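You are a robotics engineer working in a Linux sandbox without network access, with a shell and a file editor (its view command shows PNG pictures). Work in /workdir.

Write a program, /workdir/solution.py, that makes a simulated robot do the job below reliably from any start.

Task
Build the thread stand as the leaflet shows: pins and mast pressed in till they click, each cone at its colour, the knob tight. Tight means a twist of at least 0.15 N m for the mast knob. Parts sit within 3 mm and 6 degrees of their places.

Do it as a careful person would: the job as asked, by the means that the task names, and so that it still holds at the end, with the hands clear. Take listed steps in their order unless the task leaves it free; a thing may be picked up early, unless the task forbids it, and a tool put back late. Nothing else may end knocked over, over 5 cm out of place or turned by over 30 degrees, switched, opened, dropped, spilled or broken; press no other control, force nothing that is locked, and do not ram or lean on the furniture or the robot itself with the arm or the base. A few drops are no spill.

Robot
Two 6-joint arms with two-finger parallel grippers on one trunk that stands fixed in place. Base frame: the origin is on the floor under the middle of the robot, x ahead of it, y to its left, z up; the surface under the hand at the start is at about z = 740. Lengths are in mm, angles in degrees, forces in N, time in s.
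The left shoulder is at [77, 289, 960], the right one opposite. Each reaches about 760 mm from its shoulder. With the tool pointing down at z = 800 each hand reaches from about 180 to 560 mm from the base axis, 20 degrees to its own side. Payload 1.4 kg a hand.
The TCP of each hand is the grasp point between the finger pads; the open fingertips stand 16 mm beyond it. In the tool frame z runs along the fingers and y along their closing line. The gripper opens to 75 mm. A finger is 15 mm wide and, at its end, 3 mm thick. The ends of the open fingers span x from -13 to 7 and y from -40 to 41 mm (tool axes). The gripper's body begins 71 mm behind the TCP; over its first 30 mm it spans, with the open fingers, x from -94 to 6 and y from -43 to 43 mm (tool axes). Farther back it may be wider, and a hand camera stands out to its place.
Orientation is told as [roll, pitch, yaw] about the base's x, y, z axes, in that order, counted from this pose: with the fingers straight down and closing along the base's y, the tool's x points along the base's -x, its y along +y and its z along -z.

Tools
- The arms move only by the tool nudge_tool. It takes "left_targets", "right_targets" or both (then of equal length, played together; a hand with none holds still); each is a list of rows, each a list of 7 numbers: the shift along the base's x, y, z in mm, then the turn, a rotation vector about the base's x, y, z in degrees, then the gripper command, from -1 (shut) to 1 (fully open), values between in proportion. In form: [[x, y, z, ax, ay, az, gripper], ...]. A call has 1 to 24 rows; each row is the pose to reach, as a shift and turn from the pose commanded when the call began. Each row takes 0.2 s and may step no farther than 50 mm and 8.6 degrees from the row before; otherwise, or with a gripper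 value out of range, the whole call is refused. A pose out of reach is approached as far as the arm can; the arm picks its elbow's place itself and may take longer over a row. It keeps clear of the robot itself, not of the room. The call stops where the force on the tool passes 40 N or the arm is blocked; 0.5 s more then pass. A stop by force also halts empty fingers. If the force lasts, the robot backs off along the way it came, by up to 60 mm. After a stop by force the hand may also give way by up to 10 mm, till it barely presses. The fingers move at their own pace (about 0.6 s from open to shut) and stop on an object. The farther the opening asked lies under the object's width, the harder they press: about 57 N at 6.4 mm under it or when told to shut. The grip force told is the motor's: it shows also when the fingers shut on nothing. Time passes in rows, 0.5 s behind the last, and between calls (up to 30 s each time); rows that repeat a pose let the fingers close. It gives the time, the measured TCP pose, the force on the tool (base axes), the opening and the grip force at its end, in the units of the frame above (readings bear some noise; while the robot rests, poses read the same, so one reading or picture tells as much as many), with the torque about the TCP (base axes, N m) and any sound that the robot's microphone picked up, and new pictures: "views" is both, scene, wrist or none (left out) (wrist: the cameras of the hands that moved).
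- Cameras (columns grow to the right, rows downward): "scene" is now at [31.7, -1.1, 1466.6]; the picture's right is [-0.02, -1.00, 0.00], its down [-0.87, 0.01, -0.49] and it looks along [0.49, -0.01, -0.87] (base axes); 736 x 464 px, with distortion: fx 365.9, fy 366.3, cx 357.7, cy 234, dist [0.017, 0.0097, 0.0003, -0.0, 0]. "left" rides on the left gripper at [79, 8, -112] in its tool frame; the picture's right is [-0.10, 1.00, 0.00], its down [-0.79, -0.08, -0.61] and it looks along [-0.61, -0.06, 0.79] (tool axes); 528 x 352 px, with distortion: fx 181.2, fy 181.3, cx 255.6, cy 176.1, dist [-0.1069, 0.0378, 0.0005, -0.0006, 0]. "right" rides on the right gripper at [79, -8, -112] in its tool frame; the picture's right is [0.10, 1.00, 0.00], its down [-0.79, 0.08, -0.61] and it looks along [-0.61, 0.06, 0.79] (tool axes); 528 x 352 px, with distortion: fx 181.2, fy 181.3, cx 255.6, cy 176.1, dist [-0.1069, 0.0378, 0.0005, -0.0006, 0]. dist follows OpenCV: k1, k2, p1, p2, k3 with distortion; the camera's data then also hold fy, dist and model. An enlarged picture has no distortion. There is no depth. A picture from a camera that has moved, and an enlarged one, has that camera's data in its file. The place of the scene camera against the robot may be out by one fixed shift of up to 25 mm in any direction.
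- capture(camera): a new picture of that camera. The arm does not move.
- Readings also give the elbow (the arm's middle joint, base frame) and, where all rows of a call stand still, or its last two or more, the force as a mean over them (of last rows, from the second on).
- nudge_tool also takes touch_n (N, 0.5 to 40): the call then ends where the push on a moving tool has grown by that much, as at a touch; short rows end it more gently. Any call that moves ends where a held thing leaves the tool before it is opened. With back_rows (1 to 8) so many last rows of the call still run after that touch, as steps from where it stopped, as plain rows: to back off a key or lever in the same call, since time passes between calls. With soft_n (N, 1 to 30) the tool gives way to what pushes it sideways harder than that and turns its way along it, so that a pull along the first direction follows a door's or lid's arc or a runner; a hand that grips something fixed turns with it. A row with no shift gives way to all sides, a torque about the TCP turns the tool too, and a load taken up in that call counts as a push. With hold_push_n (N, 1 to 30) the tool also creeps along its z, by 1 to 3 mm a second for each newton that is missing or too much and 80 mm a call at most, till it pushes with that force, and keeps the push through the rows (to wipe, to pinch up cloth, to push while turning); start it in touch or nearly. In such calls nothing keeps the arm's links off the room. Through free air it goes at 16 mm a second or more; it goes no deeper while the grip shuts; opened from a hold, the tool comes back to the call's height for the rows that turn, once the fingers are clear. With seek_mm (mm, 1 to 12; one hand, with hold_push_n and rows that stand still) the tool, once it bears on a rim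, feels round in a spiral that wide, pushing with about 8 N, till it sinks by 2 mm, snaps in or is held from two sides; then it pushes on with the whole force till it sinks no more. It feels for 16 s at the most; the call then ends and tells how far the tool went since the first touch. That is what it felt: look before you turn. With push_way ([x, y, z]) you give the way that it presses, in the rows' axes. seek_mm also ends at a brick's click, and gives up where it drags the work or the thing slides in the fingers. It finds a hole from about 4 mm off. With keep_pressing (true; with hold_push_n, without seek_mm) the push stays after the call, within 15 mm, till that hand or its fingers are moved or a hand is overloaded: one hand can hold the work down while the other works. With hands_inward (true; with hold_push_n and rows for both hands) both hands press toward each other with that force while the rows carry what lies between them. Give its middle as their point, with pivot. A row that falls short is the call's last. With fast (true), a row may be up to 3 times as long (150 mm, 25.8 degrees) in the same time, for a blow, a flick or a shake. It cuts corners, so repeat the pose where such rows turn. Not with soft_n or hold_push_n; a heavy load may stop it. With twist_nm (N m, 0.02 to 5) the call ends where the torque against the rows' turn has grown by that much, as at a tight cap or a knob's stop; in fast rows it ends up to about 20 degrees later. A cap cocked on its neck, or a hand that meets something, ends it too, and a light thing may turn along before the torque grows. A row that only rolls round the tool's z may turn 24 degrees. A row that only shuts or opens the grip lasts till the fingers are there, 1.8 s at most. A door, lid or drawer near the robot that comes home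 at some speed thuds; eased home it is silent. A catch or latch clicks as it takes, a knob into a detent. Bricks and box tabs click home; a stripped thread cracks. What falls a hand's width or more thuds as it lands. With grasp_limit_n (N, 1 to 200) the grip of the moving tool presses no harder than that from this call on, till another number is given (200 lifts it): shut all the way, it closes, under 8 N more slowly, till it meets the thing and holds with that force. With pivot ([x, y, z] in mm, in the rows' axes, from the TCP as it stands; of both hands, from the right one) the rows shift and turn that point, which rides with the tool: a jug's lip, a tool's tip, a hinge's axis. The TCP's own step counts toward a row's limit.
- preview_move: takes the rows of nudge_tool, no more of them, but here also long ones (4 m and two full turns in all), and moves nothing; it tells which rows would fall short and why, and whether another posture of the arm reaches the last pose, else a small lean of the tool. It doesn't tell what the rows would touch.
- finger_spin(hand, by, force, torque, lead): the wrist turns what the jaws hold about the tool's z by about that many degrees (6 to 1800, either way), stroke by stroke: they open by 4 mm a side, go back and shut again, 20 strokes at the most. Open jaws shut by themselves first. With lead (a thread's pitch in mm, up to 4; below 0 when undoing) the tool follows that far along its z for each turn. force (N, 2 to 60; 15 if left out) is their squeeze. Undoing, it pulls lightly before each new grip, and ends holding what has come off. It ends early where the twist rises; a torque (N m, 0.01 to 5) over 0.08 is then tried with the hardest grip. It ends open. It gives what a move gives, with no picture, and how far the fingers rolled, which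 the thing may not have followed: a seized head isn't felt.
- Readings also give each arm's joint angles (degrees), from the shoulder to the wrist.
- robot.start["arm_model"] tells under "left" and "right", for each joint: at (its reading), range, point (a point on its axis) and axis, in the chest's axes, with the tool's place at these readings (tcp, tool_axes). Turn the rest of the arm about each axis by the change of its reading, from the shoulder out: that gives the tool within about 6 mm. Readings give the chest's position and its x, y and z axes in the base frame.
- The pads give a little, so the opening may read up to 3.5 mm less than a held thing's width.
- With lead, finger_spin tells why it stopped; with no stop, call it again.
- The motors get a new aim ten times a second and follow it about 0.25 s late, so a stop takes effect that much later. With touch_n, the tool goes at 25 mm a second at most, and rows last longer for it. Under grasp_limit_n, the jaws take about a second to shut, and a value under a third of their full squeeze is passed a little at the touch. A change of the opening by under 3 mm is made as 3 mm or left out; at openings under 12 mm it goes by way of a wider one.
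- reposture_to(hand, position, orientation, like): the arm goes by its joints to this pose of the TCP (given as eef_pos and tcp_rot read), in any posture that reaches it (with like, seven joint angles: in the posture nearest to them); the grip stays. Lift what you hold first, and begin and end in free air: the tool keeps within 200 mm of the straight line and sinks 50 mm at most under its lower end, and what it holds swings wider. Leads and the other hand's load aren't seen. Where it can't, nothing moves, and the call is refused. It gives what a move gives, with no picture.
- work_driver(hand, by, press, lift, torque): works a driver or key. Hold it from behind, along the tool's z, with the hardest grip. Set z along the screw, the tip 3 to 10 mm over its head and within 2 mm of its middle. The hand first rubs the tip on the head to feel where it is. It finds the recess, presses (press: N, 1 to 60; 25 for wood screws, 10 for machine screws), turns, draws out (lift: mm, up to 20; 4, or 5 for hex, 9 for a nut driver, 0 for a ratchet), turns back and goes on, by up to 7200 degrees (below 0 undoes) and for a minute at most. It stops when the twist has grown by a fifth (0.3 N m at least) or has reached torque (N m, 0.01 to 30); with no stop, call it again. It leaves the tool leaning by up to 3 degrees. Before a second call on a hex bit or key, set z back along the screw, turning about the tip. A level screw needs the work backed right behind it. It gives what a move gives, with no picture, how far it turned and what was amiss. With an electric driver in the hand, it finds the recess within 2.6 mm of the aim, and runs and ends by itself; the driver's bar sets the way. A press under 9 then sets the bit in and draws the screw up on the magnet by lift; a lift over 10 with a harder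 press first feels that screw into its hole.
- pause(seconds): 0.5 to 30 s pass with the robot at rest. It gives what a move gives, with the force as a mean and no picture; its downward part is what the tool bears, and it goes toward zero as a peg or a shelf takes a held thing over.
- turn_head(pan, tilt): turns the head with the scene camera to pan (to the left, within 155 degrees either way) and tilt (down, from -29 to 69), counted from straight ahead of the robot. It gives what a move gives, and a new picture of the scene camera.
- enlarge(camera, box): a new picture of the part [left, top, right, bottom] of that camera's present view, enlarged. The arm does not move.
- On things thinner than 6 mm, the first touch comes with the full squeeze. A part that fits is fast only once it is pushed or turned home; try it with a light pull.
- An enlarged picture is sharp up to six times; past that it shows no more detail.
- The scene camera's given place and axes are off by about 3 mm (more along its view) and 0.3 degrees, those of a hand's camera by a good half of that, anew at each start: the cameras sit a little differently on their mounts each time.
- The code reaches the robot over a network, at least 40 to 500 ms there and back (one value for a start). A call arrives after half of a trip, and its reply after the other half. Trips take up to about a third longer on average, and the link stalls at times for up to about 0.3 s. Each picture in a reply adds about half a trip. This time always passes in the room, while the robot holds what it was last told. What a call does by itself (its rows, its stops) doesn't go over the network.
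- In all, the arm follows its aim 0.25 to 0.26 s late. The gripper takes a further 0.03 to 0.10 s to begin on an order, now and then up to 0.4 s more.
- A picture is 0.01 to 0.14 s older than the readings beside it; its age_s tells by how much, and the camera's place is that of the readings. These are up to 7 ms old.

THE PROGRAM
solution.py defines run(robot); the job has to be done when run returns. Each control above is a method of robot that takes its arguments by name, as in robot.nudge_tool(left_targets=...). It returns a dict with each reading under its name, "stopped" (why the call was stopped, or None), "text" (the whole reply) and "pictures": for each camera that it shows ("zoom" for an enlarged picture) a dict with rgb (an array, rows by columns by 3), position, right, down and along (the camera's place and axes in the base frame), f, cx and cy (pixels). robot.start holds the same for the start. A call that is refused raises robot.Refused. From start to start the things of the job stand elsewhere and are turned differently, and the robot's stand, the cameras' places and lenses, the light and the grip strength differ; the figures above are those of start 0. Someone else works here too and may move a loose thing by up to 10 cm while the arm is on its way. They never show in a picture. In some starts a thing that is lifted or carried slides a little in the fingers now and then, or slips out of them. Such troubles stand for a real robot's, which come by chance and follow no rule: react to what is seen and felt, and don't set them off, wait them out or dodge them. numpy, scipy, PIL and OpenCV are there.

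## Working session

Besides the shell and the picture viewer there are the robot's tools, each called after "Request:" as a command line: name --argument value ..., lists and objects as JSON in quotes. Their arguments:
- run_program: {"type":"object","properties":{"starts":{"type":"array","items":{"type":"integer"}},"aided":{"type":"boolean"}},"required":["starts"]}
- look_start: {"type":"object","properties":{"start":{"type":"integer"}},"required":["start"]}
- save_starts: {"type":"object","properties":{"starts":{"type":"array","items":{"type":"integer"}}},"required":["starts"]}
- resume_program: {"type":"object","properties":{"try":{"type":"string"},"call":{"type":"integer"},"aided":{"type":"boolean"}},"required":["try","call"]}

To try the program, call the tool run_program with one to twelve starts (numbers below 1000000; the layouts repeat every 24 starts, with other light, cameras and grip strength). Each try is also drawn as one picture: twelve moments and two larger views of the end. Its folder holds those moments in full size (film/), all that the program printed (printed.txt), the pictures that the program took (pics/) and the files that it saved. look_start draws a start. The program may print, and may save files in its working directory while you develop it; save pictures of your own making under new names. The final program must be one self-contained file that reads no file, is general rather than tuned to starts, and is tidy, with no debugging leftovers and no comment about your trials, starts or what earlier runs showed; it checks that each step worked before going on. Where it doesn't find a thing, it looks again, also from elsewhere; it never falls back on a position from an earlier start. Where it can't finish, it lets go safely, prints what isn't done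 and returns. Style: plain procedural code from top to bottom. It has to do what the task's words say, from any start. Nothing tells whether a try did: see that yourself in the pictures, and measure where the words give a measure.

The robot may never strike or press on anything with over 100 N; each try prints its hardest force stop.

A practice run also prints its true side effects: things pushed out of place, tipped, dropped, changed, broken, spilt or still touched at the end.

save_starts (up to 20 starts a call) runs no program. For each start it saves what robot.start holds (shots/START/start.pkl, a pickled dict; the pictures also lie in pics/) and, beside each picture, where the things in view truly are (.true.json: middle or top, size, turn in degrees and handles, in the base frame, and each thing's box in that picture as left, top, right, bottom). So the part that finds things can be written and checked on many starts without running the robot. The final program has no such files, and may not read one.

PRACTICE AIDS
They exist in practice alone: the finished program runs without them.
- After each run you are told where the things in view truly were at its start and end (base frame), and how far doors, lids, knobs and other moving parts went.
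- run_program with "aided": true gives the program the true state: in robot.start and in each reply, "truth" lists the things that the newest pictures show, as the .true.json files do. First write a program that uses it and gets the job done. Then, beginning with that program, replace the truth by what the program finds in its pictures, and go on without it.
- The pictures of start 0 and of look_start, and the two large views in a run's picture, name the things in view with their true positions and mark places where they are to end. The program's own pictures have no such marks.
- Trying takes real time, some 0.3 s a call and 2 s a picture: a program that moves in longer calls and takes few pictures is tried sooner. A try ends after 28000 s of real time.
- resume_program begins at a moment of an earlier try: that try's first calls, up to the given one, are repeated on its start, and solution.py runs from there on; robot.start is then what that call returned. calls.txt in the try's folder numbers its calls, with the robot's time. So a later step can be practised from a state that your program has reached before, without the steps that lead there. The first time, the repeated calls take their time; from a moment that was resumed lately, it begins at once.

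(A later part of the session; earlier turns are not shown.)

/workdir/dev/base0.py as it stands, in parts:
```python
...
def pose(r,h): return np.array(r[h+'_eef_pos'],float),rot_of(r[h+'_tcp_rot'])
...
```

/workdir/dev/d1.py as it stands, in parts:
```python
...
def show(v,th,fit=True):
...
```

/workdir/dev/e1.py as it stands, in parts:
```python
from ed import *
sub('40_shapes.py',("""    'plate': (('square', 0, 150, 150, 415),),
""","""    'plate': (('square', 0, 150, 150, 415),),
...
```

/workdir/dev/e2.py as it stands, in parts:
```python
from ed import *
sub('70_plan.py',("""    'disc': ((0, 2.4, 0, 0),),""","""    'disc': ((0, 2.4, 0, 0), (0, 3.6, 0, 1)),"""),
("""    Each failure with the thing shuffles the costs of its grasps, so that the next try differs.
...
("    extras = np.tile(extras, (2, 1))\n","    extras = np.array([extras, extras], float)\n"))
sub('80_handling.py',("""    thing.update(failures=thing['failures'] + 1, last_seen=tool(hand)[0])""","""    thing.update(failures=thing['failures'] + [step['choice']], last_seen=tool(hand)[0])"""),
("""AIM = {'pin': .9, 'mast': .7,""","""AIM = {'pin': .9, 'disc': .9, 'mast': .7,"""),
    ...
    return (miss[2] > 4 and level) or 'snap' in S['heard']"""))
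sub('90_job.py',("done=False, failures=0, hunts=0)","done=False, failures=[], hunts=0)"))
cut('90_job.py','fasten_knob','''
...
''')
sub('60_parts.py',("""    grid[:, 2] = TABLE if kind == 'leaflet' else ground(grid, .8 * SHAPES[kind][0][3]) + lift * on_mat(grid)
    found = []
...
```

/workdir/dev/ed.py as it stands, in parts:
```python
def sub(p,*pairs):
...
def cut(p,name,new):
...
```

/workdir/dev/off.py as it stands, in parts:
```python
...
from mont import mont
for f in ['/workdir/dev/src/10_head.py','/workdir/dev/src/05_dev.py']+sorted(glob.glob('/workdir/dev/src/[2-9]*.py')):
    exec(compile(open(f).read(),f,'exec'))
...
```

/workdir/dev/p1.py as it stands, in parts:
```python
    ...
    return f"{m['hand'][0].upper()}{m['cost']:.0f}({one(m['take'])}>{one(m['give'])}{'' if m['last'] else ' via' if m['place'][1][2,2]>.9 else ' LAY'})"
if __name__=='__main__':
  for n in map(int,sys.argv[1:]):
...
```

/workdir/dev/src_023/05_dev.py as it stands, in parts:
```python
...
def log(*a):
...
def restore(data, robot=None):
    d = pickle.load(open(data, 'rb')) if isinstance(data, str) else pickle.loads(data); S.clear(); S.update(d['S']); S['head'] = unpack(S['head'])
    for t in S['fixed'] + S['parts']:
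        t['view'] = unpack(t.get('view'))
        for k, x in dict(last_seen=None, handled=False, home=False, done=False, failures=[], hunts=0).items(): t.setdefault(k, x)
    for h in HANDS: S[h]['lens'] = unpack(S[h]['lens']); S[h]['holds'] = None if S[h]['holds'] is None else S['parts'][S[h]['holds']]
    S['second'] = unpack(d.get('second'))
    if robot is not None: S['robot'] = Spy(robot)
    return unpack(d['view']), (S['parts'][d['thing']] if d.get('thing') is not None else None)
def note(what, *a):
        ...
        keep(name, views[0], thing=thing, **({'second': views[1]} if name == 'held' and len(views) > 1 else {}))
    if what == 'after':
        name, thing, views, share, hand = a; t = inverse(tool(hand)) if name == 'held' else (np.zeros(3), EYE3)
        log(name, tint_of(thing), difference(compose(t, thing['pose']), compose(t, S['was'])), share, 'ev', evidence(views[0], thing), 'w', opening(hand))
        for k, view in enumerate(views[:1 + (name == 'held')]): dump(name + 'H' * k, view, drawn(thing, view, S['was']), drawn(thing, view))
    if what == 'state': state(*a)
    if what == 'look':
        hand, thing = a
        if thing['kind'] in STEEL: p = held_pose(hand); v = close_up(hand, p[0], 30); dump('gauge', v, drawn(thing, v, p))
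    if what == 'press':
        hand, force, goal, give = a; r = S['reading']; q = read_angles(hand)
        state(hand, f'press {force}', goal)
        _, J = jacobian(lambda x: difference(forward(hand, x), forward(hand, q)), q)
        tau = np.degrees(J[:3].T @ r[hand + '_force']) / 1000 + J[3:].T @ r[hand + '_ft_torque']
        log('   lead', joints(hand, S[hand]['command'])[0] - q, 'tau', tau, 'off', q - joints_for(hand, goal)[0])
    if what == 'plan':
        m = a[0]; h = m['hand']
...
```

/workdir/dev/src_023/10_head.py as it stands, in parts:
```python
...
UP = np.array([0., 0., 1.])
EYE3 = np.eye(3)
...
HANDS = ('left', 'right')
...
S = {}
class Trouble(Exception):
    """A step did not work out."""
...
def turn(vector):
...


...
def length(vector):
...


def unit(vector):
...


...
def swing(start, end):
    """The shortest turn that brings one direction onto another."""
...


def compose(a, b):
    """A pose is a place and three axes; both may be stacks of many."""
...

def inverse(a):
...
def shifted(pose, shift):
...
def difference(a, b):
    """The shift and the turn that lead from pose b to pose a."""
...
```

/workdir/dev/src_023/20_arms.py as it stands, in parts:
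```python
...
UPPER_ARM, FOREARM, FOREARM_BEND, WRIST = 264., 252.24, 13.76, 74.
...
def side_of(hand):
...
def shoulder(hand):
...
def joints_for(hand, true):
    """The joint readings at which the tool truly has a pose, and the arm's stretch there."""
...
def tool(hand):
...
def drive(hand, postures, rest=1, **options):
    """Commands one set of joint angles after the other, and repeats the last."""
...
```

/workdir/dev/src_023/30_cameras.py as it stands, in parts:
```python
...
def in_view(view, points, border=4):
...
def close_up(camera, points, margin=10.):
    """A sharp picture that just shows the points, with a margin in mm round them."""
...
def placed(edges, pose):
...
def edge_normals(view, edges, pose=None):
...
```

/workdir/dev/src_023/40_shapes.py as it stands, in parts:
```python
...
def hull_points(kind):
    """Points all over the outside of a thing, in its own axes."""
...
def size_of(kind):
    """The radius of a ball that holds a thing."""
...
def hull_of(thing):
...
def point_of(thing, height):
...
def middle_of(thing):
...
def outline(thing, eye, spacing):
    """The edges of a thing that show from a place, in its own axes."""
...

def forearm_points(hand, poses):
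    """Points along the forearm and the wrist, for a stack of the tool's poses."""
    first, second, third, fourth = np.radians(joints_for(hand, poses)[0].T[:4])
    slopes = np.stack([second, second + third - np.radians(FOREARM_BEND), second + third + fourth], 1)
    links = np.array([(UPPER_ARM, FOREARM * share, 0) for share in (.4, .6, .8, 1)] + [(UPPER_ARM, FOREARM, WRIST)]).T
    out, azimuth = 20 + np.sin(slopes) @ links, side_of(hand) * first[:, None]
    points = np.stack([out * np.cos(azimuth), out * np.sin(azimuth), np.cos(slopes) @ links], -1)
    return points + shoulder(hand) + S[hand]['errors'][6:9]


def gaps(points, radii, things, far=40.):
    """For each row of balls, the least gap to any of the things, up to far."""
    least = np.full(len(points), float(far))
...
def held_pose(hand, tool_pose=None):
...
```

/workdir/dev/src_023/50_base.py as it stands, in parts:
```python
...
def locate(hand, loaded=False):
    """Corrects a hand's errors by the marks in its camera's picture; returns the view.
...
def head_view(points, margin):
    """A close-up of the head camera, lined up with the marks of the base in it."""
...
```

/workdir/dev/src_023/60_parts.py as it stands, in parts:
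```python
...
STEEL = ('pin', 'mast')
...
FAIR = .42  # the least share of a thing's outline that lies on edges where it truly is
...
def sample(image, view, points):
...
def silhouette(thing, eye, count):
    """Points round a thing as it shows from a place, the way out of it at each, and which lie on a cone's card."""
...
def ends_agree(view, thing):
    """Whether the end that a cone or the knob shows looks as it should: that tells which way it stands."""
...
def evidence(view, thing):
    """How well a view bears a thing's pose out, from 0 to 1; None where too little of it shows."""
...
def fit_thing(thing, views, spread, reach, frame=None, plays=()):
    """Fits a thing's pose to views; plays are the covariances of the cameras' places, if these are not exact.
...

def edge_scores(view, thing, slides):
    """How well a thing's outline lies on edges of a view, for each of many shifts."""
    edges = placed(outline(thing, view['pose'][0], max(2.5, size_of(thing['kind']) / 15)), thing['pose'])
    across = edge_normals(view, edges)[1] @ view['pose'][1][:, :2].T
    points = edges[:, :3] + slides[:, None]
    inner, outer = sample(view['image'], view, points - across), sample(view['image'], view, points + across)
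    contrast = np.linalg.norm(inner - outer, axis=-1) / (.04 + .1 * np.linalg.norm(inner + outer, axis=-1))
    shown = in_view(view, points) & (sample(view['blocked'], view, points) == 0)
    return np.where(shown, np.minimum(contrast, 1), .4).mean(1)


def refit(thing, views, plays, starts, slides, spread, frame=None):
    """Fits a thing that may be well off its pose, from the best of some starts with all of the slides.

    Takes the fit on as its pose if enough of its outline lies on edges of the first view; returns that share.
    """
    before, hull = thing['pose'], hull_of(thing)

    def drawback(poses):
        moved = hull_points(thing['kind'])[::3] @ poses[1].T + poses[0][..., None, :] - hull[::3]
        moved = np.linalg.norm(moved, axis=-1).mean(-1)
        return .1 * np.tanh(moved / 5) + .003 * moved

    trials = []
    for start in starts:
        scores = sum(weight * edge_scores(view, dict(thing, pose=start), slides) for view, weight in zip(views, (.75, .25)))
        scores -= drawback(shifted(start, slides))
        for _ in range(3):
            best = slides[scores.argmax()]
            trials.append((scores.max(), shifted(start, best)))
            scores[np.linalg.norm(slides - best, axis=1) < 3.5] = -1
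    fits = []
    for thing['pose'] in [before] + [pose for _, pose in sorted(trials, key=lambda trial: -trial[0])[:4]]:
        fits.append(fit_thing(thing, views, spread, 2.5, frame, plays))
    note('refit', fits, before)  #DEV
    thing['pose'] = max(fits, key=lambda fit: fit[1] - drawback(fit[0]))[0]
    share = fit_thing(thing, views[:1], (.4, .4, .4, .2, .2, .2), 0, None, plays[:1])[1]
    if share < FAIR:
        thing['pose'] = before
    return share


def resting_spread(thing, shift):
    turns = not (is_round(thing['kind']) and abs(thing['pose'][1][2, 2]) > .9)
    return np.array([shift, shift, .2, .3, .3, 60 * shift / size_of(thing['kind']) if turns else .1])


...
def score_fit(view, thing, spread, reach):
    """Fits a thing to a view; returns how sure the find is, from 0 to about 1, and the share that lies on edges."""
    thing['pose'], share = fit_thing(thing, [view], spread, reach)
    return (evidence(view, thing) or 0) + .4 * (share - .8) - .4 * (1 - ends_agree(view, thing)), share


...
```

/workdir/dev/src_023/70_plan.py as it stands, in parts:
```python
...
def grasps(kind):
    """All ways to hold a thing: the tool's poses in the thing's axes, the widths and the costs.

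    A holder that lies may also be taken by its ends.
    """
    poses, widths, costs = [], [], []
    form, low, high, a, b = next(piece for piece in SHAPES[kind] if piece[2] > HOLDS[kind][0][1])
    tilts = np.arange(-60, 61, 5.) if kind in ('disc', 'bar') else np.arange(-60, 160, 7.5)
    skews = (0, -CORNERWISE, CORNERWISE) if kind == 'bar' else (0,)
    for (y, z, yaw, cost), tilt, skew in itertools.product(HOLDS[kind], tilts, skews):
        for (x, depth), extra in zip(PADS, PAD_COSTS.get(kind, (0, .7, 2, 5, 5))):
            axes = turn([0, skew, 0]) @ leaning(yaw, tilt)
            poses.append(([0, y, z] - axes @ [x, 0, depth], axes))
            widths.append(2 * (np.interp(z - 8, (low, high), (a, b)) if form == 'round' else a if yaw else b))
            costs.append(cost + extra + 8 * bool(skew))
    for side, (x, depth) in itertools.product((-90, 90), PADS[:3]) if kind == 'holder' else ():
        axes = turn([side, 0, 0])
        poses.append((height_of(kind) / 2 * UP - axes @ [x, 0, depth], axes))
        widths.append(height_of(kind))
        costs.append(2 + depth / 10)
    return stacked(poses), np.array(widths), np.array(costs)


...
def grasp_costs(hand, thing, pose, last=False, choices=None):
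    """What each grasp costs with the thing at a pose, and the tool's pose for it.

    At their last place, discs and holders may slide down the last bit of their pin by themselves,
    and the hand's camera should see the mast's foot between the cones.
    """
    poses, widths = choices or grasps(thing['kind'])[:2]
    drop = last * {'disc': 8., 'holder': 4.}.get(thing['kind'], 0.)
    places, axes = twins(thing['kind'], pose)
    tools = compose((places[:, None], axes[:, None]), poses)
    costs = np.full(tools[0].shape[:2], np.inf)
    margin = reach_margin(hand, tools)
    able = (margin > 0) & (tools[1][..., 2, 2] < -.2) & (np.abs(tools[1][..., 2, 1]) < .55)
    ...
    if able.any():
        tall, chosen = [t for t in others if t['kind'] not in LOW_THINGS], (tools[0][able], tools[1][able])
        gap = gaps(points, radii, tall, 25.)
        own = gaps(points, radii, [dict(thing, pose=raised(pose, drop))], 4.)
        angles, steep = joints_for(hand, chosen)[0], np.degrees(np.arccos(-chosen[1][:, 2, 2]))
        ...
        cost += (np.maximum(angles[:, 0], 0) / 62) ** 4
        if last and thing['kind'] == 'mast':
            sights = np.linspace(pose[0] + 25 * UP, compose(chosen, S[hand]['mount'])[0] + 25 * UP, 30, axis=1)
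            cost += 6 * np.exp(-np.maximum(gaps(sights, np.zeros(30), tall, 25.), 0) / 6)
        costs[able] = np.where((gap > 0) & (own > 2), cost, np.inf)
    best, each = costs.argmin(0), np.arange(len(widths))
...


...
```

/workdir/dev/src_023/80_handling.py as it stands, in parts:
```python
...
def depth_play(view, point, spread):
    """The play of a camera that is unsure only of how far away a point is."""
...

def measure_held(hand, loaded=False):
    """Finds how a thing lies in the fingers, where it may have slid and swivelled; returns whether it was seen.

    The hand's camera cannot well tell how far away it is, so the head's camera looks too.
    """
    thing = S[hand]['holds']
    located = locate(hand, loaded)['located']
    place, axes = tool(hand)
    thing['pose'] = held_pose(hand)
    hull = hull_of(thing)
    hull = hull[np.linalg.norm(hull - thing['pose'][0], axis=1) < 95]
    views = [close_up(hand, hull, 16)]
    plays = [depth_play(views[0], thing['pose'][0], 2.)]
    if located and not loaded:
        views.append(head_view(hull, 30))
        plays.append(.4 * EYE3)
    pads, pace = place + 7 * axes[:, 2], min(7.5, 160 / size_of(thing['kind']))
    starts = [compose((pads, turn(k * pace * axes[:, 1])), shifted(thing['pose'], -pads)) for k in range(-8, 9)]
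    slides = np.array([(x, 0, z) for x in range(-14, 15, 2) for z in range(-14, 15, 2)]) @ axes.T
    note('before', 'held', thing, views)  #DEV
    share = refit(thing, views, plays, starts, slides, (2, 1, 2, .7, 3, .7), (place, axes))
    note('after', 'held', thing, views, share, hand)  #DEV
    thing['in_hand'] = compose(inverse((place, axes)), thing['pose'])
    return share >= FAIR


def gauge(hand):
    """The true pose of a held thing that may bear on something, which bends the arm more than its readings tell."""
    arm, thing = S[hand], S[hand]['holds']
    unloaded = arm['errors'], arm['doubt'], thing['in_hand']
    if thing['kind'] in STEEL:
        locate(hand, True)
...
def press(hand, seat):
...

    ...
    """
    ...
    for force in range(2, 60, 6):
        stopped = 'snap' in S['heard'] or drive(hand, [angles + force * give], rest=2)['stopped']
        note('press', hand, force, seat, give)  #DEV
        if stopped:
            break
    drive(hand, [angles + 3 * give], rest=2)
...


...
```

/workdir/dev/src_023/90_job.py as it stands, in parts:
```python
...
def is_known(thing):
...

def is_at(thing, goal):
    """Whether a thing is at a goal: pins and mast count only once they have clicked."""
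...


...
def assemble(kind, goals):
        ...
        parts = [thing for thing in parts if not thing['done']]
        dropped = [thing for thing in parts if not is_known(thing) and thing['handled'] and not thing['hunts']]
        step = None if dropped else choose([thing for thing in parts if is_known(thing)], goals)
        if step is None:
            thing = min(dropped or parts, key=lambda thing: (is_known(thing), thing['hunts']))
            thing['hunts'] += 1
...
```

```bash
cd /workdir/dev; cat > e3.py <<'EOF'
from ed import *
cut('40_shapes.py','forearm_points','''
def forearm_points(hand, poses):
    """Points along the forearm, the wrist and the motor that stands out from it, for a stack of the tool's poses."""
    first, second, third, fourth = np.radians(joints_for(hand, poses)[0].T[:4])
    pitch = second + third + fourth
    slopes = np.stack([second, second + third - np.radians(FOREARM_BEND), pitch, pitch - np.pi / 2], 1)
    links = [(UPPER_ARM, FOREARM * share, 0, 0) for share in (.4, .6, .8, 1)]
    links = np.array(links + [(UPPER_ARM, FOREARM, WRIST, 0), (UPPER_ARM, FOREARM, WRIST - 10, 55)]).T
    out, azimuth = 20 + np.sin(slopes) @ links, side_of(hand) * first[:, None]
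    points = np.stack([out * np.cos(azimuth), out * np.sin(azimuth), np.cos(slopes) @ links], -1)
    return points + shoulder(hand) + S[hand]['errors'][6:9]
''')
sub('70_plan.py',("""            costs.append(cost + extra + 8 * bool(skew))""","""            costs.append(cost + extra + 8 * bool(skew) + 6 * (kind == 'knob' and tilt < 0))"""),
("""    A holder that lies may also be taken by its ends.
""","""    The hand's camera should see the knob from the side.  A holder that lies may also be taken by its ends.
"""),
("""        if last and thing['kind'] == 'mast':
            sights = np.linspace(pose[0] + 25 * UP, compose(chosen, S[hand]['mount'])[0] + 25 * UP, 30, axis=1)
            cost += 6 * np.exp(-np.maximum(gaps(sights, np.zeros(30), tall, 25.), 0) / 6)
""","""        if last and thing['kind'] in STEEL:
            eyes, looks = compose(chosen, S[hand]['mount'])
            sights = np.linspace(pose[0] + 25 * UP, eyes + 25 * UP, 30, axis=1)
            cost += 6 * np.exp(-np.maximum(gaps(sights, np.zeros(30), tall, 25.), 0) / 6) * (thing['kind'] == 'mast')
            cost += (np.maximum(looks[:, 2, 2], 0) / .13) ** 2
"""),
("""    and the hand's camera should see the mast's foot between the cones.""","""    while pins and the mast need the hand's camera to look down at their foot, past the cones."""))
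sub('60_parts.py',("""    return (evidence(view, thing) or 0) + .4 * (share - .8) - .4 * (1 - ends_agree(view, thing)), share""",
"""    seen = evidence(view, thing) or 0
    if seen and thing['kind'] not in STEEL:
        seen = max(seen, share - .25)
    return seen + .4 * (share - .8) - .4 * (1 - ends_agree(view, thing)), share"""))
cut('60_parts.py','edge_scores','''
def contrasts(view, points, across):
    """How plainly a view shows an edge at points, from 0 to 1; middling where it does not show them."""
    inner, outer = sample(view['image'], view, points - across), sample(view['image'], view, points + across)
    contrast = np.linalg.norm(inner - outer, axis=-1) / (.04 + .1 * np.linalg.norm(inner + outer, axis=-1))
    shown = in_view(view, points) & (sample(view['blocked'], view, points) == 0)
    return np.where(shown, np.minimum(contrast, 1), .4)


def edge_scores(view, thing, slides):
    """How well a thing's outline lies on edges of a view, for each of many shifts."""
    edges = placed(outline(thing, view['pose'][0], max(2.5, size_of(thing['kind']) / 15)), thing['pose'])
    across = edge_normals(view, edges)[1] @ view['pose'][1][:, :2].T
    return contrasts(view, edges[:, :3] + slides[:, None], across).mean(1)


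def foot_scores(view, thing, slides):
    """How plainly a pin or the mast ends at its foot, for each of many shifts: the long sides alone fit anywhere."""
    rim, out, _ = silhouette(thing, view['pose'][0], 240)
    downward = -out @ thing['pose'][1][:, 2]
    foot = downward > .75 * downward.max()
    points = rim[foot] + slides[:, None]
    return np.minimum(FOOTK * np.median(contrasts(view, points, out[foot]), axis=1), 1) * in_view(view, points).all(1)
FOOTK=2.5
''')
cut('60_parts.py','refit','''
def refit(thing, views, plays, starts, slides, spread, frame=None):
    """Fits a thing that may be well off its pose, from the best of some starts with all of the slides.

    Takes the fit on as its pose if enough of its outline lies on edges of the first view; returns that share.
    A frame is that of the hand which holds the thing.
    """
    before, hull = thing['pose'], hull_of(thing)

    def drawback(poses):
        moved = hull_points(thing['kind'])[::3] @ poses[1].T + poses[0][..., None, :] - hull[::3]
        moved = np.linalg.norm(moved, axis=-1).mean(-1)
        return .1 * np.tanh(moved / 5) + .003 * moved

    def credit(pose, shifts=np.zeros((1, 3))):
        return foot_scores(views[0], dict(thing, pose=pose), shifts) if frame and thing['kind'] in STEEL else np.ones(1)

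    trials = []
    for start in starts:
        scores = sum(weight * edge_scores(view, dict(thing, pose=start), slides) for view, weight in zip(views, (.75, .25)))
        scores = scores * credit(start, slides) - drawback(shifted(start, slides))
        for _ in range(3):
            best = slides[scores.argmax()]
            trials.append((scores.max(), shifted(start, best)))
            scores[np.linalg.norm(slides - best, axis=1) < 3.5] = -1
    fits = []
    for thing['pose'] in [before] + [pose for _, pose in sorted(trials, key=lambda trial: -trial[0])[:4]]:
        fits.append(fit_thing(thing, views, spread, 2.5, frame, plays))
    note('refit', fits, before, [credit(fit[0])[0] for fit in fits])  #DEV
    thing['pose'] = max(fits, key=lambda fit: fit[1] * credit(fit[0])[0] - drawback(fit[0]))[0]
    share = fit_thing(thing, views[:1], (.4, .4, .4, .2, .2, .2), 0, None, plays[:1])[1] * credit(thing['pose'])[0]
    if share < FAIR:
        thing['pose'] = before
    return share
''')
sub('80_handling.py',("""    hull = hull[np.linalg.norm(hull - thing['pose'][0], axis=1) < 95]
    views""","""    hull = hull[np.linalg.norm(hull - thing['pose'][0], axis=1) < 95]
    slides = np.array([(x, 0, z) for x in range(-14, 15, 2) for z in range(-14, 15, 2)]) @ axes.T
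    if thing['kind'] in STEEL:
        slides = np.arange(-36, 20, 1.5)[:, None] * thing['pose'][1][:, 2]
        hull = np.vstack([hull, thing['pose'][0] + slides[0]])
    views"""),
("""    pads, pace = place + 7 * axes[:, 2], min(7.5, 160 / size_of(thing['kind']))
    starts = [compose((pads, turn(k * pace * axes[:, 1])), shifted(thing['pose'], -pads)) for k in range(-8, 9)]
    slides = np.array([(x, 0, z) for x in range(-14, 15, 2) for z in range(-14, 15, 2)]) @ axes.T
""","""    pads, pace = place + 7 * axes[:, 2], min(7.5, 160 / size_of(thing['kind']))
    starts = [compose((pads, turn(k * pace * axes[:, 1])), shifted(thing['pose'], -pads)) for k in range(-8, 9)]
"""),
("""        stopped = 'snap' in S['heard'] or drive(hand, [angles + force * give], rest=2)['stopped']
        note('press', hand, force, seat, give)  #DEV
        if stopped:
""","""        stopped = 'snap' in S['heard'] or drive(hand, [angles + force * give], rest=2)['stopped']
        note('press', hand, force, seat, give)  #DEV
        if stopped or tool(hand)[0][2] < seat[0][2] - 11:
"""),
("""    if share < FAIR:
        raise Trouble(f'the {thing["kind"]} is not where it was')""","""    if share < FAIR:
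        thing['missed_at'] = middle
        raise Trouble(f'the {thing["kind"]} is not where it was')"""))
sub('90_job.py',("""def is_at(thing, goal):""","""def is_astray(thing):
    \"\"\"Whether a thing is not seen since it left the hand, or is seen just where the hand's camera has missed it.\"\"\"
    if not is_known(thing):
        return thing['handled']
    return thing['missed_at'] is not None and length(middle_of(thing) - thing['missed_at']) < 12


def is_at(thing, goal):"""),
("""        dropped = [thing for thing in parts if not is_known(thing) and thing['handled'] and not thing['hunts']]
        step = None if dropped else""","""        astray = [thing for thing in parts if is_astray(thing) and not thing['hunts']]
        step = None if astray else"""),("min(dropped or parts","min(astray or parts"),
("last_seen=None,\n","last_seen=None, missed_at=None,\n"))
for f in ('p1.py','src/05_dev.py'):
    s=open(f).read().replace('last_seen=None,','last_seen=None, missed_at=None,'); open(f,'w').write(s)
EOF
python3 e3.py; cat > h9.py <<'EOF'
"""replay of measure_held on saved steel views, with false priors"""
from off import *
import off,time
G=off.__dict__; LAST={}
def nt(what,*a):
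    if what=='refit': LAST['fits']=a
    if what=='after': LAST['share']=a[3]
G['note']=nt
def replay(pk,slide=0,sw=0):
    view,thing=restore(pk); hand=[h for h in HANDS if S[h]['holds'] is thing][0]
    G['locate']=lambda h,l=False:dict(located=S['second'] is not None); G['close_up']=lambda *a:view; G['head_view']=lambda *a:S['second']
    p,R=thing['in_hand']; pads=np.array([0,0,7.])
    thing['in_hand']=compose((pads,turn([0,sw,0])),(p+slide*R[:,2]-pads,R))
    ok=measure_held(hand); return thing,view,hand,(p,R),ok
def files(kinds,runs='02[13]'):
    import re
    for f in sorted(glob.glob(f'/workdir/runs/{runs}_start*/log.txt')):
        for l in open(f):
            m=re.match(r'\[(\d+) \d+s\] held (\w+) \[([^\]]*)\] ([\d.]+)',l)
            if m and m[2] in kinds: yield f[:-7]+f'{int(m[1]):04d}_held.pkl',m[2],np.array(m[3].split(),float),float(m[4])
if __name__=='__main__':
    for pk,kind,d,sh in files(sys.argv[1].split(',')):
        if 'start45' in pk and kind=='mast' and int(pk[-13:-9])>750: continue
        thing,view,hand,was,ok=replay(pk); base=thing['in_hand']; o=f"{pk[14:-9]} {kind} old{sh:.2f} new{LAST['share']:.2f} d{np.linalg.norm(difference(base,was)[:3]-d[:3]):.1f} foot{foot_scores(view,thing,np.zeros((1,3)))[0]:.2f}"
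        for sl,sw in ((10,0),(22,0),(0,6),(0,-6)):
            thing,_,_,_,ok=replay(pk,sl,sw); o+=f" |{np.linalg.norm(thing['in_hand'][0]-base[0]):4.1f}{'' if ok else '!'}"
        print(o,flush=True)
EOF
(timeout 560 python3 h9.py pin > h9p.txt 2>&1 &); timeout 560 python3 h9.py mast; cat h9p.txt
```

```text
021_start28/0546 mast old0.96 new0.97 d0.1 foot1.00 | 5.2 | 1.8 | 3.0 | 4.1
021_start31/0591 mast old0.89 new0.91 d1.6 foot1.00 | 1.0 | 1.0 | 1.5 | 0.1
021_start43/0595 mast old0.99 new0.99 d0.0 foot1.00 | 8.6 | 3.6 | 3.2 | 1.4
021_start44/0583 mast old0.96 new0.94 d0.0 foot1.00 | 1.1 | 2.5 | 1.7 | 1.5
023_start39/0631 mast old0.98 new0.94 d0.2 foot1.00 | 8.5 | 7.0 | 5.6 | 2.7
023_start45/0683 mast old0.86 new0.93 d12.0 foot1.00 | 0.4 | 2.0 | 5.9 | 0.7
023_start45/0706 mast old0.90 new0.92 d10.2 foot1.00 | 3.2 | 0.4 |11.6 | 0.3
023_start45/0719 mast old0.66 new0.12 d0.4 foot0.19 |10.0! |22.0! |10.9! |10.9!
023_start45/0744 mast old0.62 new0.09 d0.4 foot0.13 |10.0! |22.0! |10.9! |10.9!
023_start52/0566 mast old0.96 new0.96 d1.8 foot1.00 | 9.2 | 3.7 |10.8 | 2.0
023_start55/0597 mast old0.94 new0.92 d0.4 foot1.00 | 2.0 | 0.8 | 1.8 | 5.3
023_start56/0645 mast old0.98 new0.98 d0.0 foot1.00 | 0.4 | 2.7 | 3.2 | 0.3
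023_start67/0557 mast old1.00 new0.99 d0.4 foot1.00 | 7.7 | 5.2 | 4.4 | 1.5
023_start68/0578 mast old1.00 new0.99 d0.0 foot1.00 | 0.8 | 0.8 | 4.0 | 1.3
023_start85/0533 mast old1.00 new0.97 d0.0 foot1.00 | 4.5 | 6.6 | 0.2 | 0.0
023_start85/0549 mast old0.97 new0.97 d0.1 foot1.00 |12.3 |19.8 | 0.2 | 1.1
021_start28/0053 pin old0.90 new0.88 d0.0 foot1.00 | 0.2 | 0.2 | 0.4 | 0.2
021_start28/0083 pin old0.93 new0.89 d0.9 foot1.00 | 2.2 | 2.2 | 1.4 | 0.3
021_start28/0115 pin old0.91 new0.89 d0.1 foot1.00 | 0.2 | 0.2 | 0.3 | 0.0
021_start28/0142 pin old0.98 new0.98 d0.2 foot1.00 | 0.1 | 0.1 | 0.3 | 0.1
021_start31/0054 pin old0.94 new0.94 d0.1 foot1.00 | 4.8 | 1.4 | 2.8 | 0.9
021_start31/0086 pin old0.96 new0.96 d0.1 foot1.00 | 0.0 | 0.0 | 0.4 | 2.2
021_start31/0121 pin old0.98 new0.89 d1.2 foot1.00 | 2.4 | 2.3 | 3.3 | 1.6
021_start31/0160 pin old0.84 new0.84 d0.0 foot1.00 | 0.2 | 0.3 | 0.3 | 0.1
021_start32/0058 pin old0.94 new0.98 d0.9 foot1.00 | 0.2 | 0.3 | 0.1 | 0.3
021_start32/0093 pin old0.82 new0.82 d0.0 foot1.00 | 0.3 | 0.3 | 0.5 | 0.5
021_start32/0106 pin old0.98 new0.98 d0.8 foot1.00 | 0.8 | 0.8 | 1.0 | 0.6
021_start32/0140 pin old1.00 new0.98 d1.8 foot1.00 | 2.3 | 1.7 | 1.8 | 0.6
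021_start32/0172 pin old0.93 new0.91 d0.1 foot1.00 | 0.1 | 0.4 | 0.4 | 0.5
021_start43/0056 pin old0.93 new0.93 d0.0 foot1.00 | 0.5 | 0.8 | 0.8 | 1.5
021_start43/0089 pin old0.98 new0.98 d0.0 foot1.00 | 2.0 | 1.9 | 0.3 | 0.3
021_start43/0125 pin old0.98 new1.00 d0.8 foot1.00 | 0.3 | 0.3 | 0.6 | 0.1
021_start43/0153 pin old0.96 new0.96 d0.6 foot1.00 | 0.2 | 0.2 | 0.5 | 1.4
021_start44/0054 pin old0.88 new0.88 d0.1 foot1.00 | 0.1 | 0.1 | 0.5 | 0.0
021_start44/0086 pin old0.96 new0.96 d0.1 foot1.00 | 1.0 | 0.1 | 0.1 | 0.0
021_start44/0120 pin old0.96 new0.92 d0.1 foot1.00 | 0.1 | 0.1 | 0.3 | 0.3
```

```bash
cd /workdir/dev; cat > h10.py <<'EOF'
from h9 import *
for pk,kind,d,sh in files(['mast']):
    if 'start45' in pk and int(pk[-13:-9])>710: continue
    thing,view,hand,was,ok=replay(pk); base=thing['pose']; t=tool(hand); eye=view['pose'][0]; pads=t[0]+7*t[1][:,2]
    ray=unit(base[0]-eye); o=[]
    for s in (-12,-8,-4,0,4,8,12):
        foot=base[0]+s*ray; R=swing(base[1][:,2],unit(point_of(dict(pose=base),(pads-base[0])@base[1][:,2])-foot))@base[1]
        thing['pose']=(foot,R)
        p,share=fit_thing(thing,[view],(2,1,2,.7,3,.7),2.5,t,[depth_play(view,foot,2.)])
        o.append(f"{(p[0]-base[0])@ray:5.1f}({share:.2f})")
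    print(pk[14:-9],'px/mm',round(view['f']/length(base[0]-eye),1),*o, 'angle',np.degrees(np.arccos(-ray@base[1][:,2])).round())
EOF
python3 h10.py
```

```text
021_start28/0546 px/mm 2.3 -10.1(0.83)  -6.5(0.98)  -3.1(0.97)  -0.1(0.97)   2.7(0.94)   6.1(0.93)  10.4(0.85) angle 38.0
021_start31/0591 px/mm 2.1  -9.1(0.86)  -5.7(0.90)  -2.5(0.90)   0.3(0.90)   3.0(0.90)   6.3(0.88)  10.4(0.77) angle 47.0
021_start43/0595 px/mm 2.3 -10.0(0.94)  -6.5(0.97)  -3.3(0.97)  -0.6(0.97)   2.4(0.97)   6.0(0.97)  10.4(0.82) angle 37.0
021_start44/0583 px/mm 2.4 -10.5(0.85)  -6.6(0.92)  -2.8(0.95)   0.2(0.96)   3.0(0.96)   6.3(0.93)  10.9(0.82) angle 33.0
023_start39/0631 px/mm 2.4 -10.6(0.85)  -6.7(0.92)  -3.3(0.91)  -0.4(0.94)   2.6(0.97)   6.0(0.94)  10.7(0.82) angle 33.0
023_start45/0683 px/mm 2.2 -11.2(0.75)  -6.8(0.83)  -2.8(0.90)   1.2(0.95)   4.3(0.93)   7.1(0.92)  10.2(0.94) angle 38.0
023_start45/0706 px/mm 2.2 -11.1(0.81)  -6.6(0.87)  -2.5(0.94)   0.9(0.92)   3.8(0.92)   6.8(0.94)   9.5(0.91) angle 36.0
023_start52/0566 px/mm 2.2 -10.6(0.94)  -6.9(0.94)  -4.0(0.92)  -1.2(0.97)   2.3(0.93)   6.6(0.83)  11.0(0.77) angle 37.0
023_start55/0597 px/mm 2.1  -9.1(0.83)  -6.0(0.88)  -2.8(0.87)  -0.1(0.89)   2.5(0.92)   6.0(0.93)  10.0(0.83) angle 46.0
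023_start56/0645 px/mm 2.3  -9.9(0.91)  -6.3(0.97)  -3.0(0.95)   0.0(0.98)   2.8(0.94)   6.1(0.97)  10.5(0.85) angle 37.0
023_start67/0557 px/mm 2.3 -10.1(0.97)  -6.6(0.98)  -3.7(0.98)  -1.0(0.96)   2.2(1.00)   6.3(0.92)  10.7(0.82) angle 37.0
023_start68/0578 px/mm 2.4 -10.6(0.89)  -6.6(1.00)  -3.6(0.97)  -0.7(0.99)   2.2(0.97)   5.9(0.97)  10.6(0.83) angle 33.0
023_start85/0533 px/mm 2.1 -10.5(0.91)  -7.4(0.96)  -3.7(0.93)  -0.3(0.97)   3.0(0.99)   6.4(0.97)  10.4(0.99) angle 41.0
023_start85/0549 px/mm 2.1 -11.4(0.97)  -8.3(1.00)  -5.1(0.97)  -1.7(0.94)   1.5(1.00)   5.0(0.94)   8.0(0.95) angle 42.0
```

```bash
cd /workdir/dev; cat > e4.py <<'EOF'
from ed import *
cut('60_parts.py','foot_scores','''
def foot_score(view, thing):
    """How plainly a view shows a pin or the mast to end at its foot, from 0 to 1."""
    rim, out, _ = silhouette(thing, view['pose'][0], 240)
    downward = -out @ thing['pose'][1][:, 2]
    foot = downward > .75 * downward.max()
    return min(2.5 * np.median(contrasts(view, rim[None, foot], out[foot])), 1.) * in_view(view, rim[foot]).all()
''')
sub('60_parts.py',("\nFOOTK=2.5","") ) if 'FOOTK' in open('src/60_parts.py').read() else None
cut('60_parts.py','refit','''
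def refit(thing, views, plays, starts, slides, spread, frame=None):
    """Fits a thing that may be well off its pose, from the best of some starts with all of the slides.

    Takes the fit on as its pose if enough of its outline lies on edges of the first view; returns that share.
    A pin or mast that hangs in a hand, whose frame is then given, is apt to slide down, and as its long sides
    fit anywhere, its foot has to show.
    """
    before, hull, hangs = thing['pose'], hull_of(thing), frame is not None and thing['kind'] in STEEL

    def drawback(poses):
        moved = hull_points(thing['kind'])[::3] @ poses[1].T + poses[0][..., None, :] - hull[::3]
        moved = np.linalg.norm(moved * [1, 1, .2 if hangs else 1], axis=-1).mean(-1)
        return .1 * np.tanh(moved / 5) + .003 * moved

    def credit(pose):
        return foot_score(views[0], dict(thing, pose=pose)) if hangs else 1.

    trials = []
    for start in starts:
        scores = sum(weight * edge_scores(view, dict(thing, pose=start), slides) for view, weight in zip(views, (.75, .25)))
        scores = scores * credit(start) - drawback(shifted(start, slides))
        for _ in range(3):
            best = slides[scores.argmax()]
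            trials.append((scores.max(), shifted(start, best)))
            scores[np.linalg.norm(slides - best, axis=1) < 3.5] = -1
    fits = []
    for thing['pose'] in [before] + [pose for _, pose in sorted(trials, key=lambda trial: -trial[0])[:4 + 2 * hangs]]:
        fits.append(fit_thing(thing, views, spread, 2.5, frame, plays))
    note('refit', fits, before, [credit(fit[0]) for fit in fits])  #DEV
    thing['pose'] = max(fits, key=lambda fit: fit[1] * credit(fit[0]) - drawback(fit[0]))[0]
    share = fit_thing(thing, views[:1], (.4, .4, .4, .2, .2, .2), 0, None, plays[:1])[1] * credit(thing['pose'])
    if share < FAIR:
        thing['pose'] = before
    return share
''')
cut('80_handling.py','measure_held','''
def measure_held(hand, loaded=False):
    """Finds how a thing lies in the fingers, where it may have slid and swivelled; returns whether it was seen.

    The hand's camera cannot well tell how far away it is, so the head's camera looks too.
    """
    thing = S[hand]['holds']
    located = locate(hand, loaded)['located']
    place, axes = tool(hand)
    thing['pose'] = pose = held_pose(hand)
    pads, steel = place + 7 * axes[:, 2], thing['kind'] in STEEL
    swivels = np.arange(-30, 31) * 1.1 if thing['kind'] == 'pin' else np.arange(-30, 31) * .7 if steel else \\
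        np.arange(-8, 9) * min(7.5, 160 / size_of(thing['kind']))
    starts = [compose((pads, turn(angle * axes[:, 1])), shifted(pose, -pads)) for angle in swivels]
    slides = np.array([(x, 0, z) for x in range(-14, 15, 2) for z in range(-14, 15, 2)]) @ axes.T
    hull = hull_of(thing)
    hull = hull[np.linalg.norm(hull - pose[0], axis=1) < 95]
    if steel:
        starts += [shifted(pose, slide * pose[1][:, 2]) for slide in np.arange(-33, 20, 1.5)]
        slides, hull = np.zeros((1, 3)), np.vstack([hull, point_of(thing, -25)])
    views = [close_up(hand, hull, 16)]
    plays = [depth_play(views[0], pose[0], 2.)]
    if located and not loaded:
        views.append(head_view(hull, 30))
        plays.append(.4 * EYE3)
    note('before', 'held', thing, views)  #DEV
    share = refit(thing, views, plays, starts, slides, (2, 1, 2, .7, 3, .7), (place, axes))
    note('after', 'held', thing, views, share, hand)  #DEV
    thing['in_hand'] = compose(inverse((place, axes)), thing['pose'])
    return share >= FAIR
''')
sub('80_handling.py',("""    swivels = np.arange(-30, 31) * 1.1 if thing['kind'] == 'pin' else np.arange(-30, 31) * .7 if steel else \\
        np.arange(-8, 9) * min(7.5, 160 / size_of(thing['kind']))
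""","""    count, pace = (32, 80 / length(pose[0] - pads)) if steel else (8, min(7.5, 160 / size_of(thing['kind'])))
"""),("turn(angle * axes[:, 1])), shifted(pose, -pads)) for angle in swivels]","turn(k * pace * axes[:, 1])), shifted(pose, -pads)) for k in range(-count, count + 1)]"))
EOF
python3 e4.py; sed -i 's/foot_scores(view,thing,np.zeros((1,3)))\[0\]/foot_score(view,thing)/' h9.py; grep -n FOOTK src/*; (timeout 560 python3 h9.py pin > h9p.txt 2>&1 &); time timeout 560 python3 h9.py mast; cat h9p.txt
```

```text
021_start28/0546 mast old0.96 new0.99 d0.1 foot1.00 | 1.7 | 4.2 | 9.6 |21.4
021_start31/0591 mast old0.89 new0.91 d1.6 foot1.00 | 1.0 | 1.0 | 6.2 | 1.6
021_start43/0595 mast old0.99 new0.99 d0.0 foot1.00 | 2.0 | 2.0 |11.6 | 1.4
021_start44/0583 mast old0.96 new0.96 d0.1 foot1.00 | 0.7 | 0.7 | 8.8 | 1.6
023_start39/0631 mast old0.98 new0.94 d2.4 foot1.00 | 2.3 | 2.2 | 7.2 | 2.6
023_start45/0683 mast old0.86 new0.95 d19.6 foot1.00 | 0.6 |64.5 |12.4 |24.8
023_start45/0706 mast old0.90 new0.93 d9.2 foot1.00 | 0.5 | 1.2 |10.2 |24.8
023_start45/0719 mast old0.66 new0.14 d0.4 foot0.19 |10.0! |22.0! |10.9! |10.9!
023_start45/0744 mast old0.62 new0.09 d0.4 foot0.13 |10.0! |22.0! |10.9! |10.9!
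023_start52/0566 mast old0.96 new0.94 d2.3 foot1.00 | 0.8 | 0.9 |10.2 | 2.5
023_start55/0597 mast old0.94 new0.92 d0.4 foot1.00 | 3.3 | 3.3 | 0.3 | 2.1
023_start56/0645 mast old0.98 new0.98 d1.2 foot1.00 | 0.4 | 0.4 | 9.1 | 1.4
023_start67/0557 mast old1.00 new0.98 d3.5 foot1.00 | 0.4 | 0.4 | 9.7 | 3.8
023_start68/0578 mast old1.00 new1.00 d1.3 foot1.00 | 0.8 | 0.8 |10.2 | 0.3
023_start85/0533 mast old1.00 new0.97 d0.0 foot1.00 | 0.3 | 0.3 | 0.0 | 0.0
023_start85/0549 mast old0.97 new0.97 d0.1 foot1.00 | 0.2 |19.8 | 0.2 | 9.5
021_start28/0053 pin old0.90 new0.90 d0.3 foot1.00 | 0.1 | 0.1 | 0.3 | 3.8
021_start28/0083 pin old0.93 new0.89 d0.8 foot1.00 | 0.5 | 0.5 | 1.1 | 2.5
021_start28/0115 pin old0.91 new0.89 d0.1 foot1.00 | 0.6 | 0.6 | 0.0 | 0.1
021_start28/0142 pin old0.98 new0.98 d0.2 foot1.00 | 0.1 | 0.2 | 2.8 | 0.1
021_start31/0054 pin old0.94 new0.94 d0.1 foot1.00 | 0.3 | 0.2 | 4.3 | 5.8
021_start31/0086 pin old0.96 new0.96 d0.1 foot1.00 | 0.0 | 0.0 | 0.1 | 2.2
021_start31/0121 pin old0.98 new0.91 d0.3 foot1.00 | 0.1 | 0.2 | 2.4 | 2.5
021_start31/0160 pin old0.84 new0.84 d0.1 foot1.00 | 0.2 | 0.2 | 0.5 | 0.1
021_start32/0058 pin old0.94 new0.94 d0.1 foot1.00 | 0.1 | 0.1 | 0.7 | 0.0
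021_start32/0093 pin old0.82 new0.82 d0.0 foot1.00 | 0.3 | 0.6 | 0.0 | 0.0
021_start32/0106 pin old0.98 new0.98 d0.2 foot1.00 | 0.2 | 0.1 | 1.5 | 0.4
021_start32/0140 pin old1.00 new0.93 d1.4 foot1.00 | 0.5 | 1.0 | 3.0 | 0.0
021_start32/0172 pin old0.93 new0.91 d0.3 foot1.00 | 0.2 | 0.2 | 0.5 | 0.2
021_start43/0056 pin old0.93 new0.93 d0.0 foot1.00 | 0.6 | 0.6 | 0.8 | 1.5
021_start43/0089 pin old0.98 new0.98 d0.0 foot1.00 | 1.1 | 1.5 | 2.6 | 0.5
021_start43/0125 pin old0.98 new1.00 d1.3 foot1.00 | 0.5 | 0.5 | 1.3 | 1.6
021_start43/0153 pin old0.96 new0.94 d0.5 foot1.00 | 0.7 | 0.7 | 0.6 | 1.6
021_start44/0054 pin old0.88 new0.86 d0.1 foot1.00 | 0.1 | 0.1 | 0.0 | 0.0
021_start44/0086 pin old0.96 new0.96 d0.1 foot1.00 | 0.2 | 0.1 | 1.5 | 0.0
021_start44/0120 pin old0.96 new0.90 d0.8 foot1.00 | 0.7 | 0.5 | 3.0 | 0.8
021_start44/0134 pin old1.00 new0.98 d0.5 foot1.00 | 0.2 | 0.2 | 0.6 | 2.0
021_start44/0166 pin old0.96 new0.96 d0.1 foot1.00 | 1.8 | 1.6 | 0.3 |12.1
021_start61/0054 pin old0.92 new0.94 d0.1 foot1.00 | 0.1 | 0.1 | 5.2 | 5.2
021_start61/0081 pin old0.94 new0.94 d0.5 foot1.00 | 0.3 | 0.3 | 6.1 | 6.3
021_start61/0094 pin old0.96 new0.96 d0.0 foot1.00 | 0.5 | 0.5 | 3.6 | 5.8
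real	0m49.623s
user	0m48.993s
sys	0m0.053s
```

```bash
cd /workdir; wc -l dev/src/*; ls dev | head -100; nproc; free -m
```

```text
    94 dev/src/05_dev.py
   112 dev/src/10_head.py
   195 dev/src/20_arms.py
   167 dev/src/30_cameras.py
   242 dev/src/40_shapes.py
   194 dev/src/50_base.py
   335 dev/src/60_parts.py
   166 dev/src/70_plan.py
   389 dev/src/80_handling.py
   100 dev/src/85_survey.py
   178 dev/src/88_knob.py
   151 dev/src/90_job.py
  2323 total
a.png
b.png
base0.py
build.sh
cal.pkl
d1.py
d2.py
d3.py
d4.py
d5.py
d6.py
e1.py
e2.py
e3.py
e4.py
e5.py
e6.py
e7.py
e8.py
ed.py
edge0.py
f1.py
f2.py
f3.py
f4.py
g1.py
g2.py
h1.py
h10.py
h2.py
h3.py
h4.py
h5.py
h6.py
h7.py
h8.py
h9.py
h9p.txt
k1.py
k2.py
k3.py
k4.py
k5.py
kin0.py
l1.py
lg.sh
m0.png
m1.png
m1.txt
m2.png
m2.txt
m3.png
meas.py
mock.py
mont.py
off.py
p1.py
p5.py
p7.py
p8.py
q.py
seg.sh
src
src_020
src_021
src_023
t1.py
t2.py
t3.py
t4.py
t5.py
t6.py
t7.py
t8.py
t9.py
tab.py
v.py
x0.py
x1.py
x2.py
x3.py
x4.py
x5.py
x6.py
x9.py
x_common.py
2
               total        used        free      shared  buff/cache   available
Mem:            3984         303        3746          13         116        3680
Swap:              0           0           0
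```

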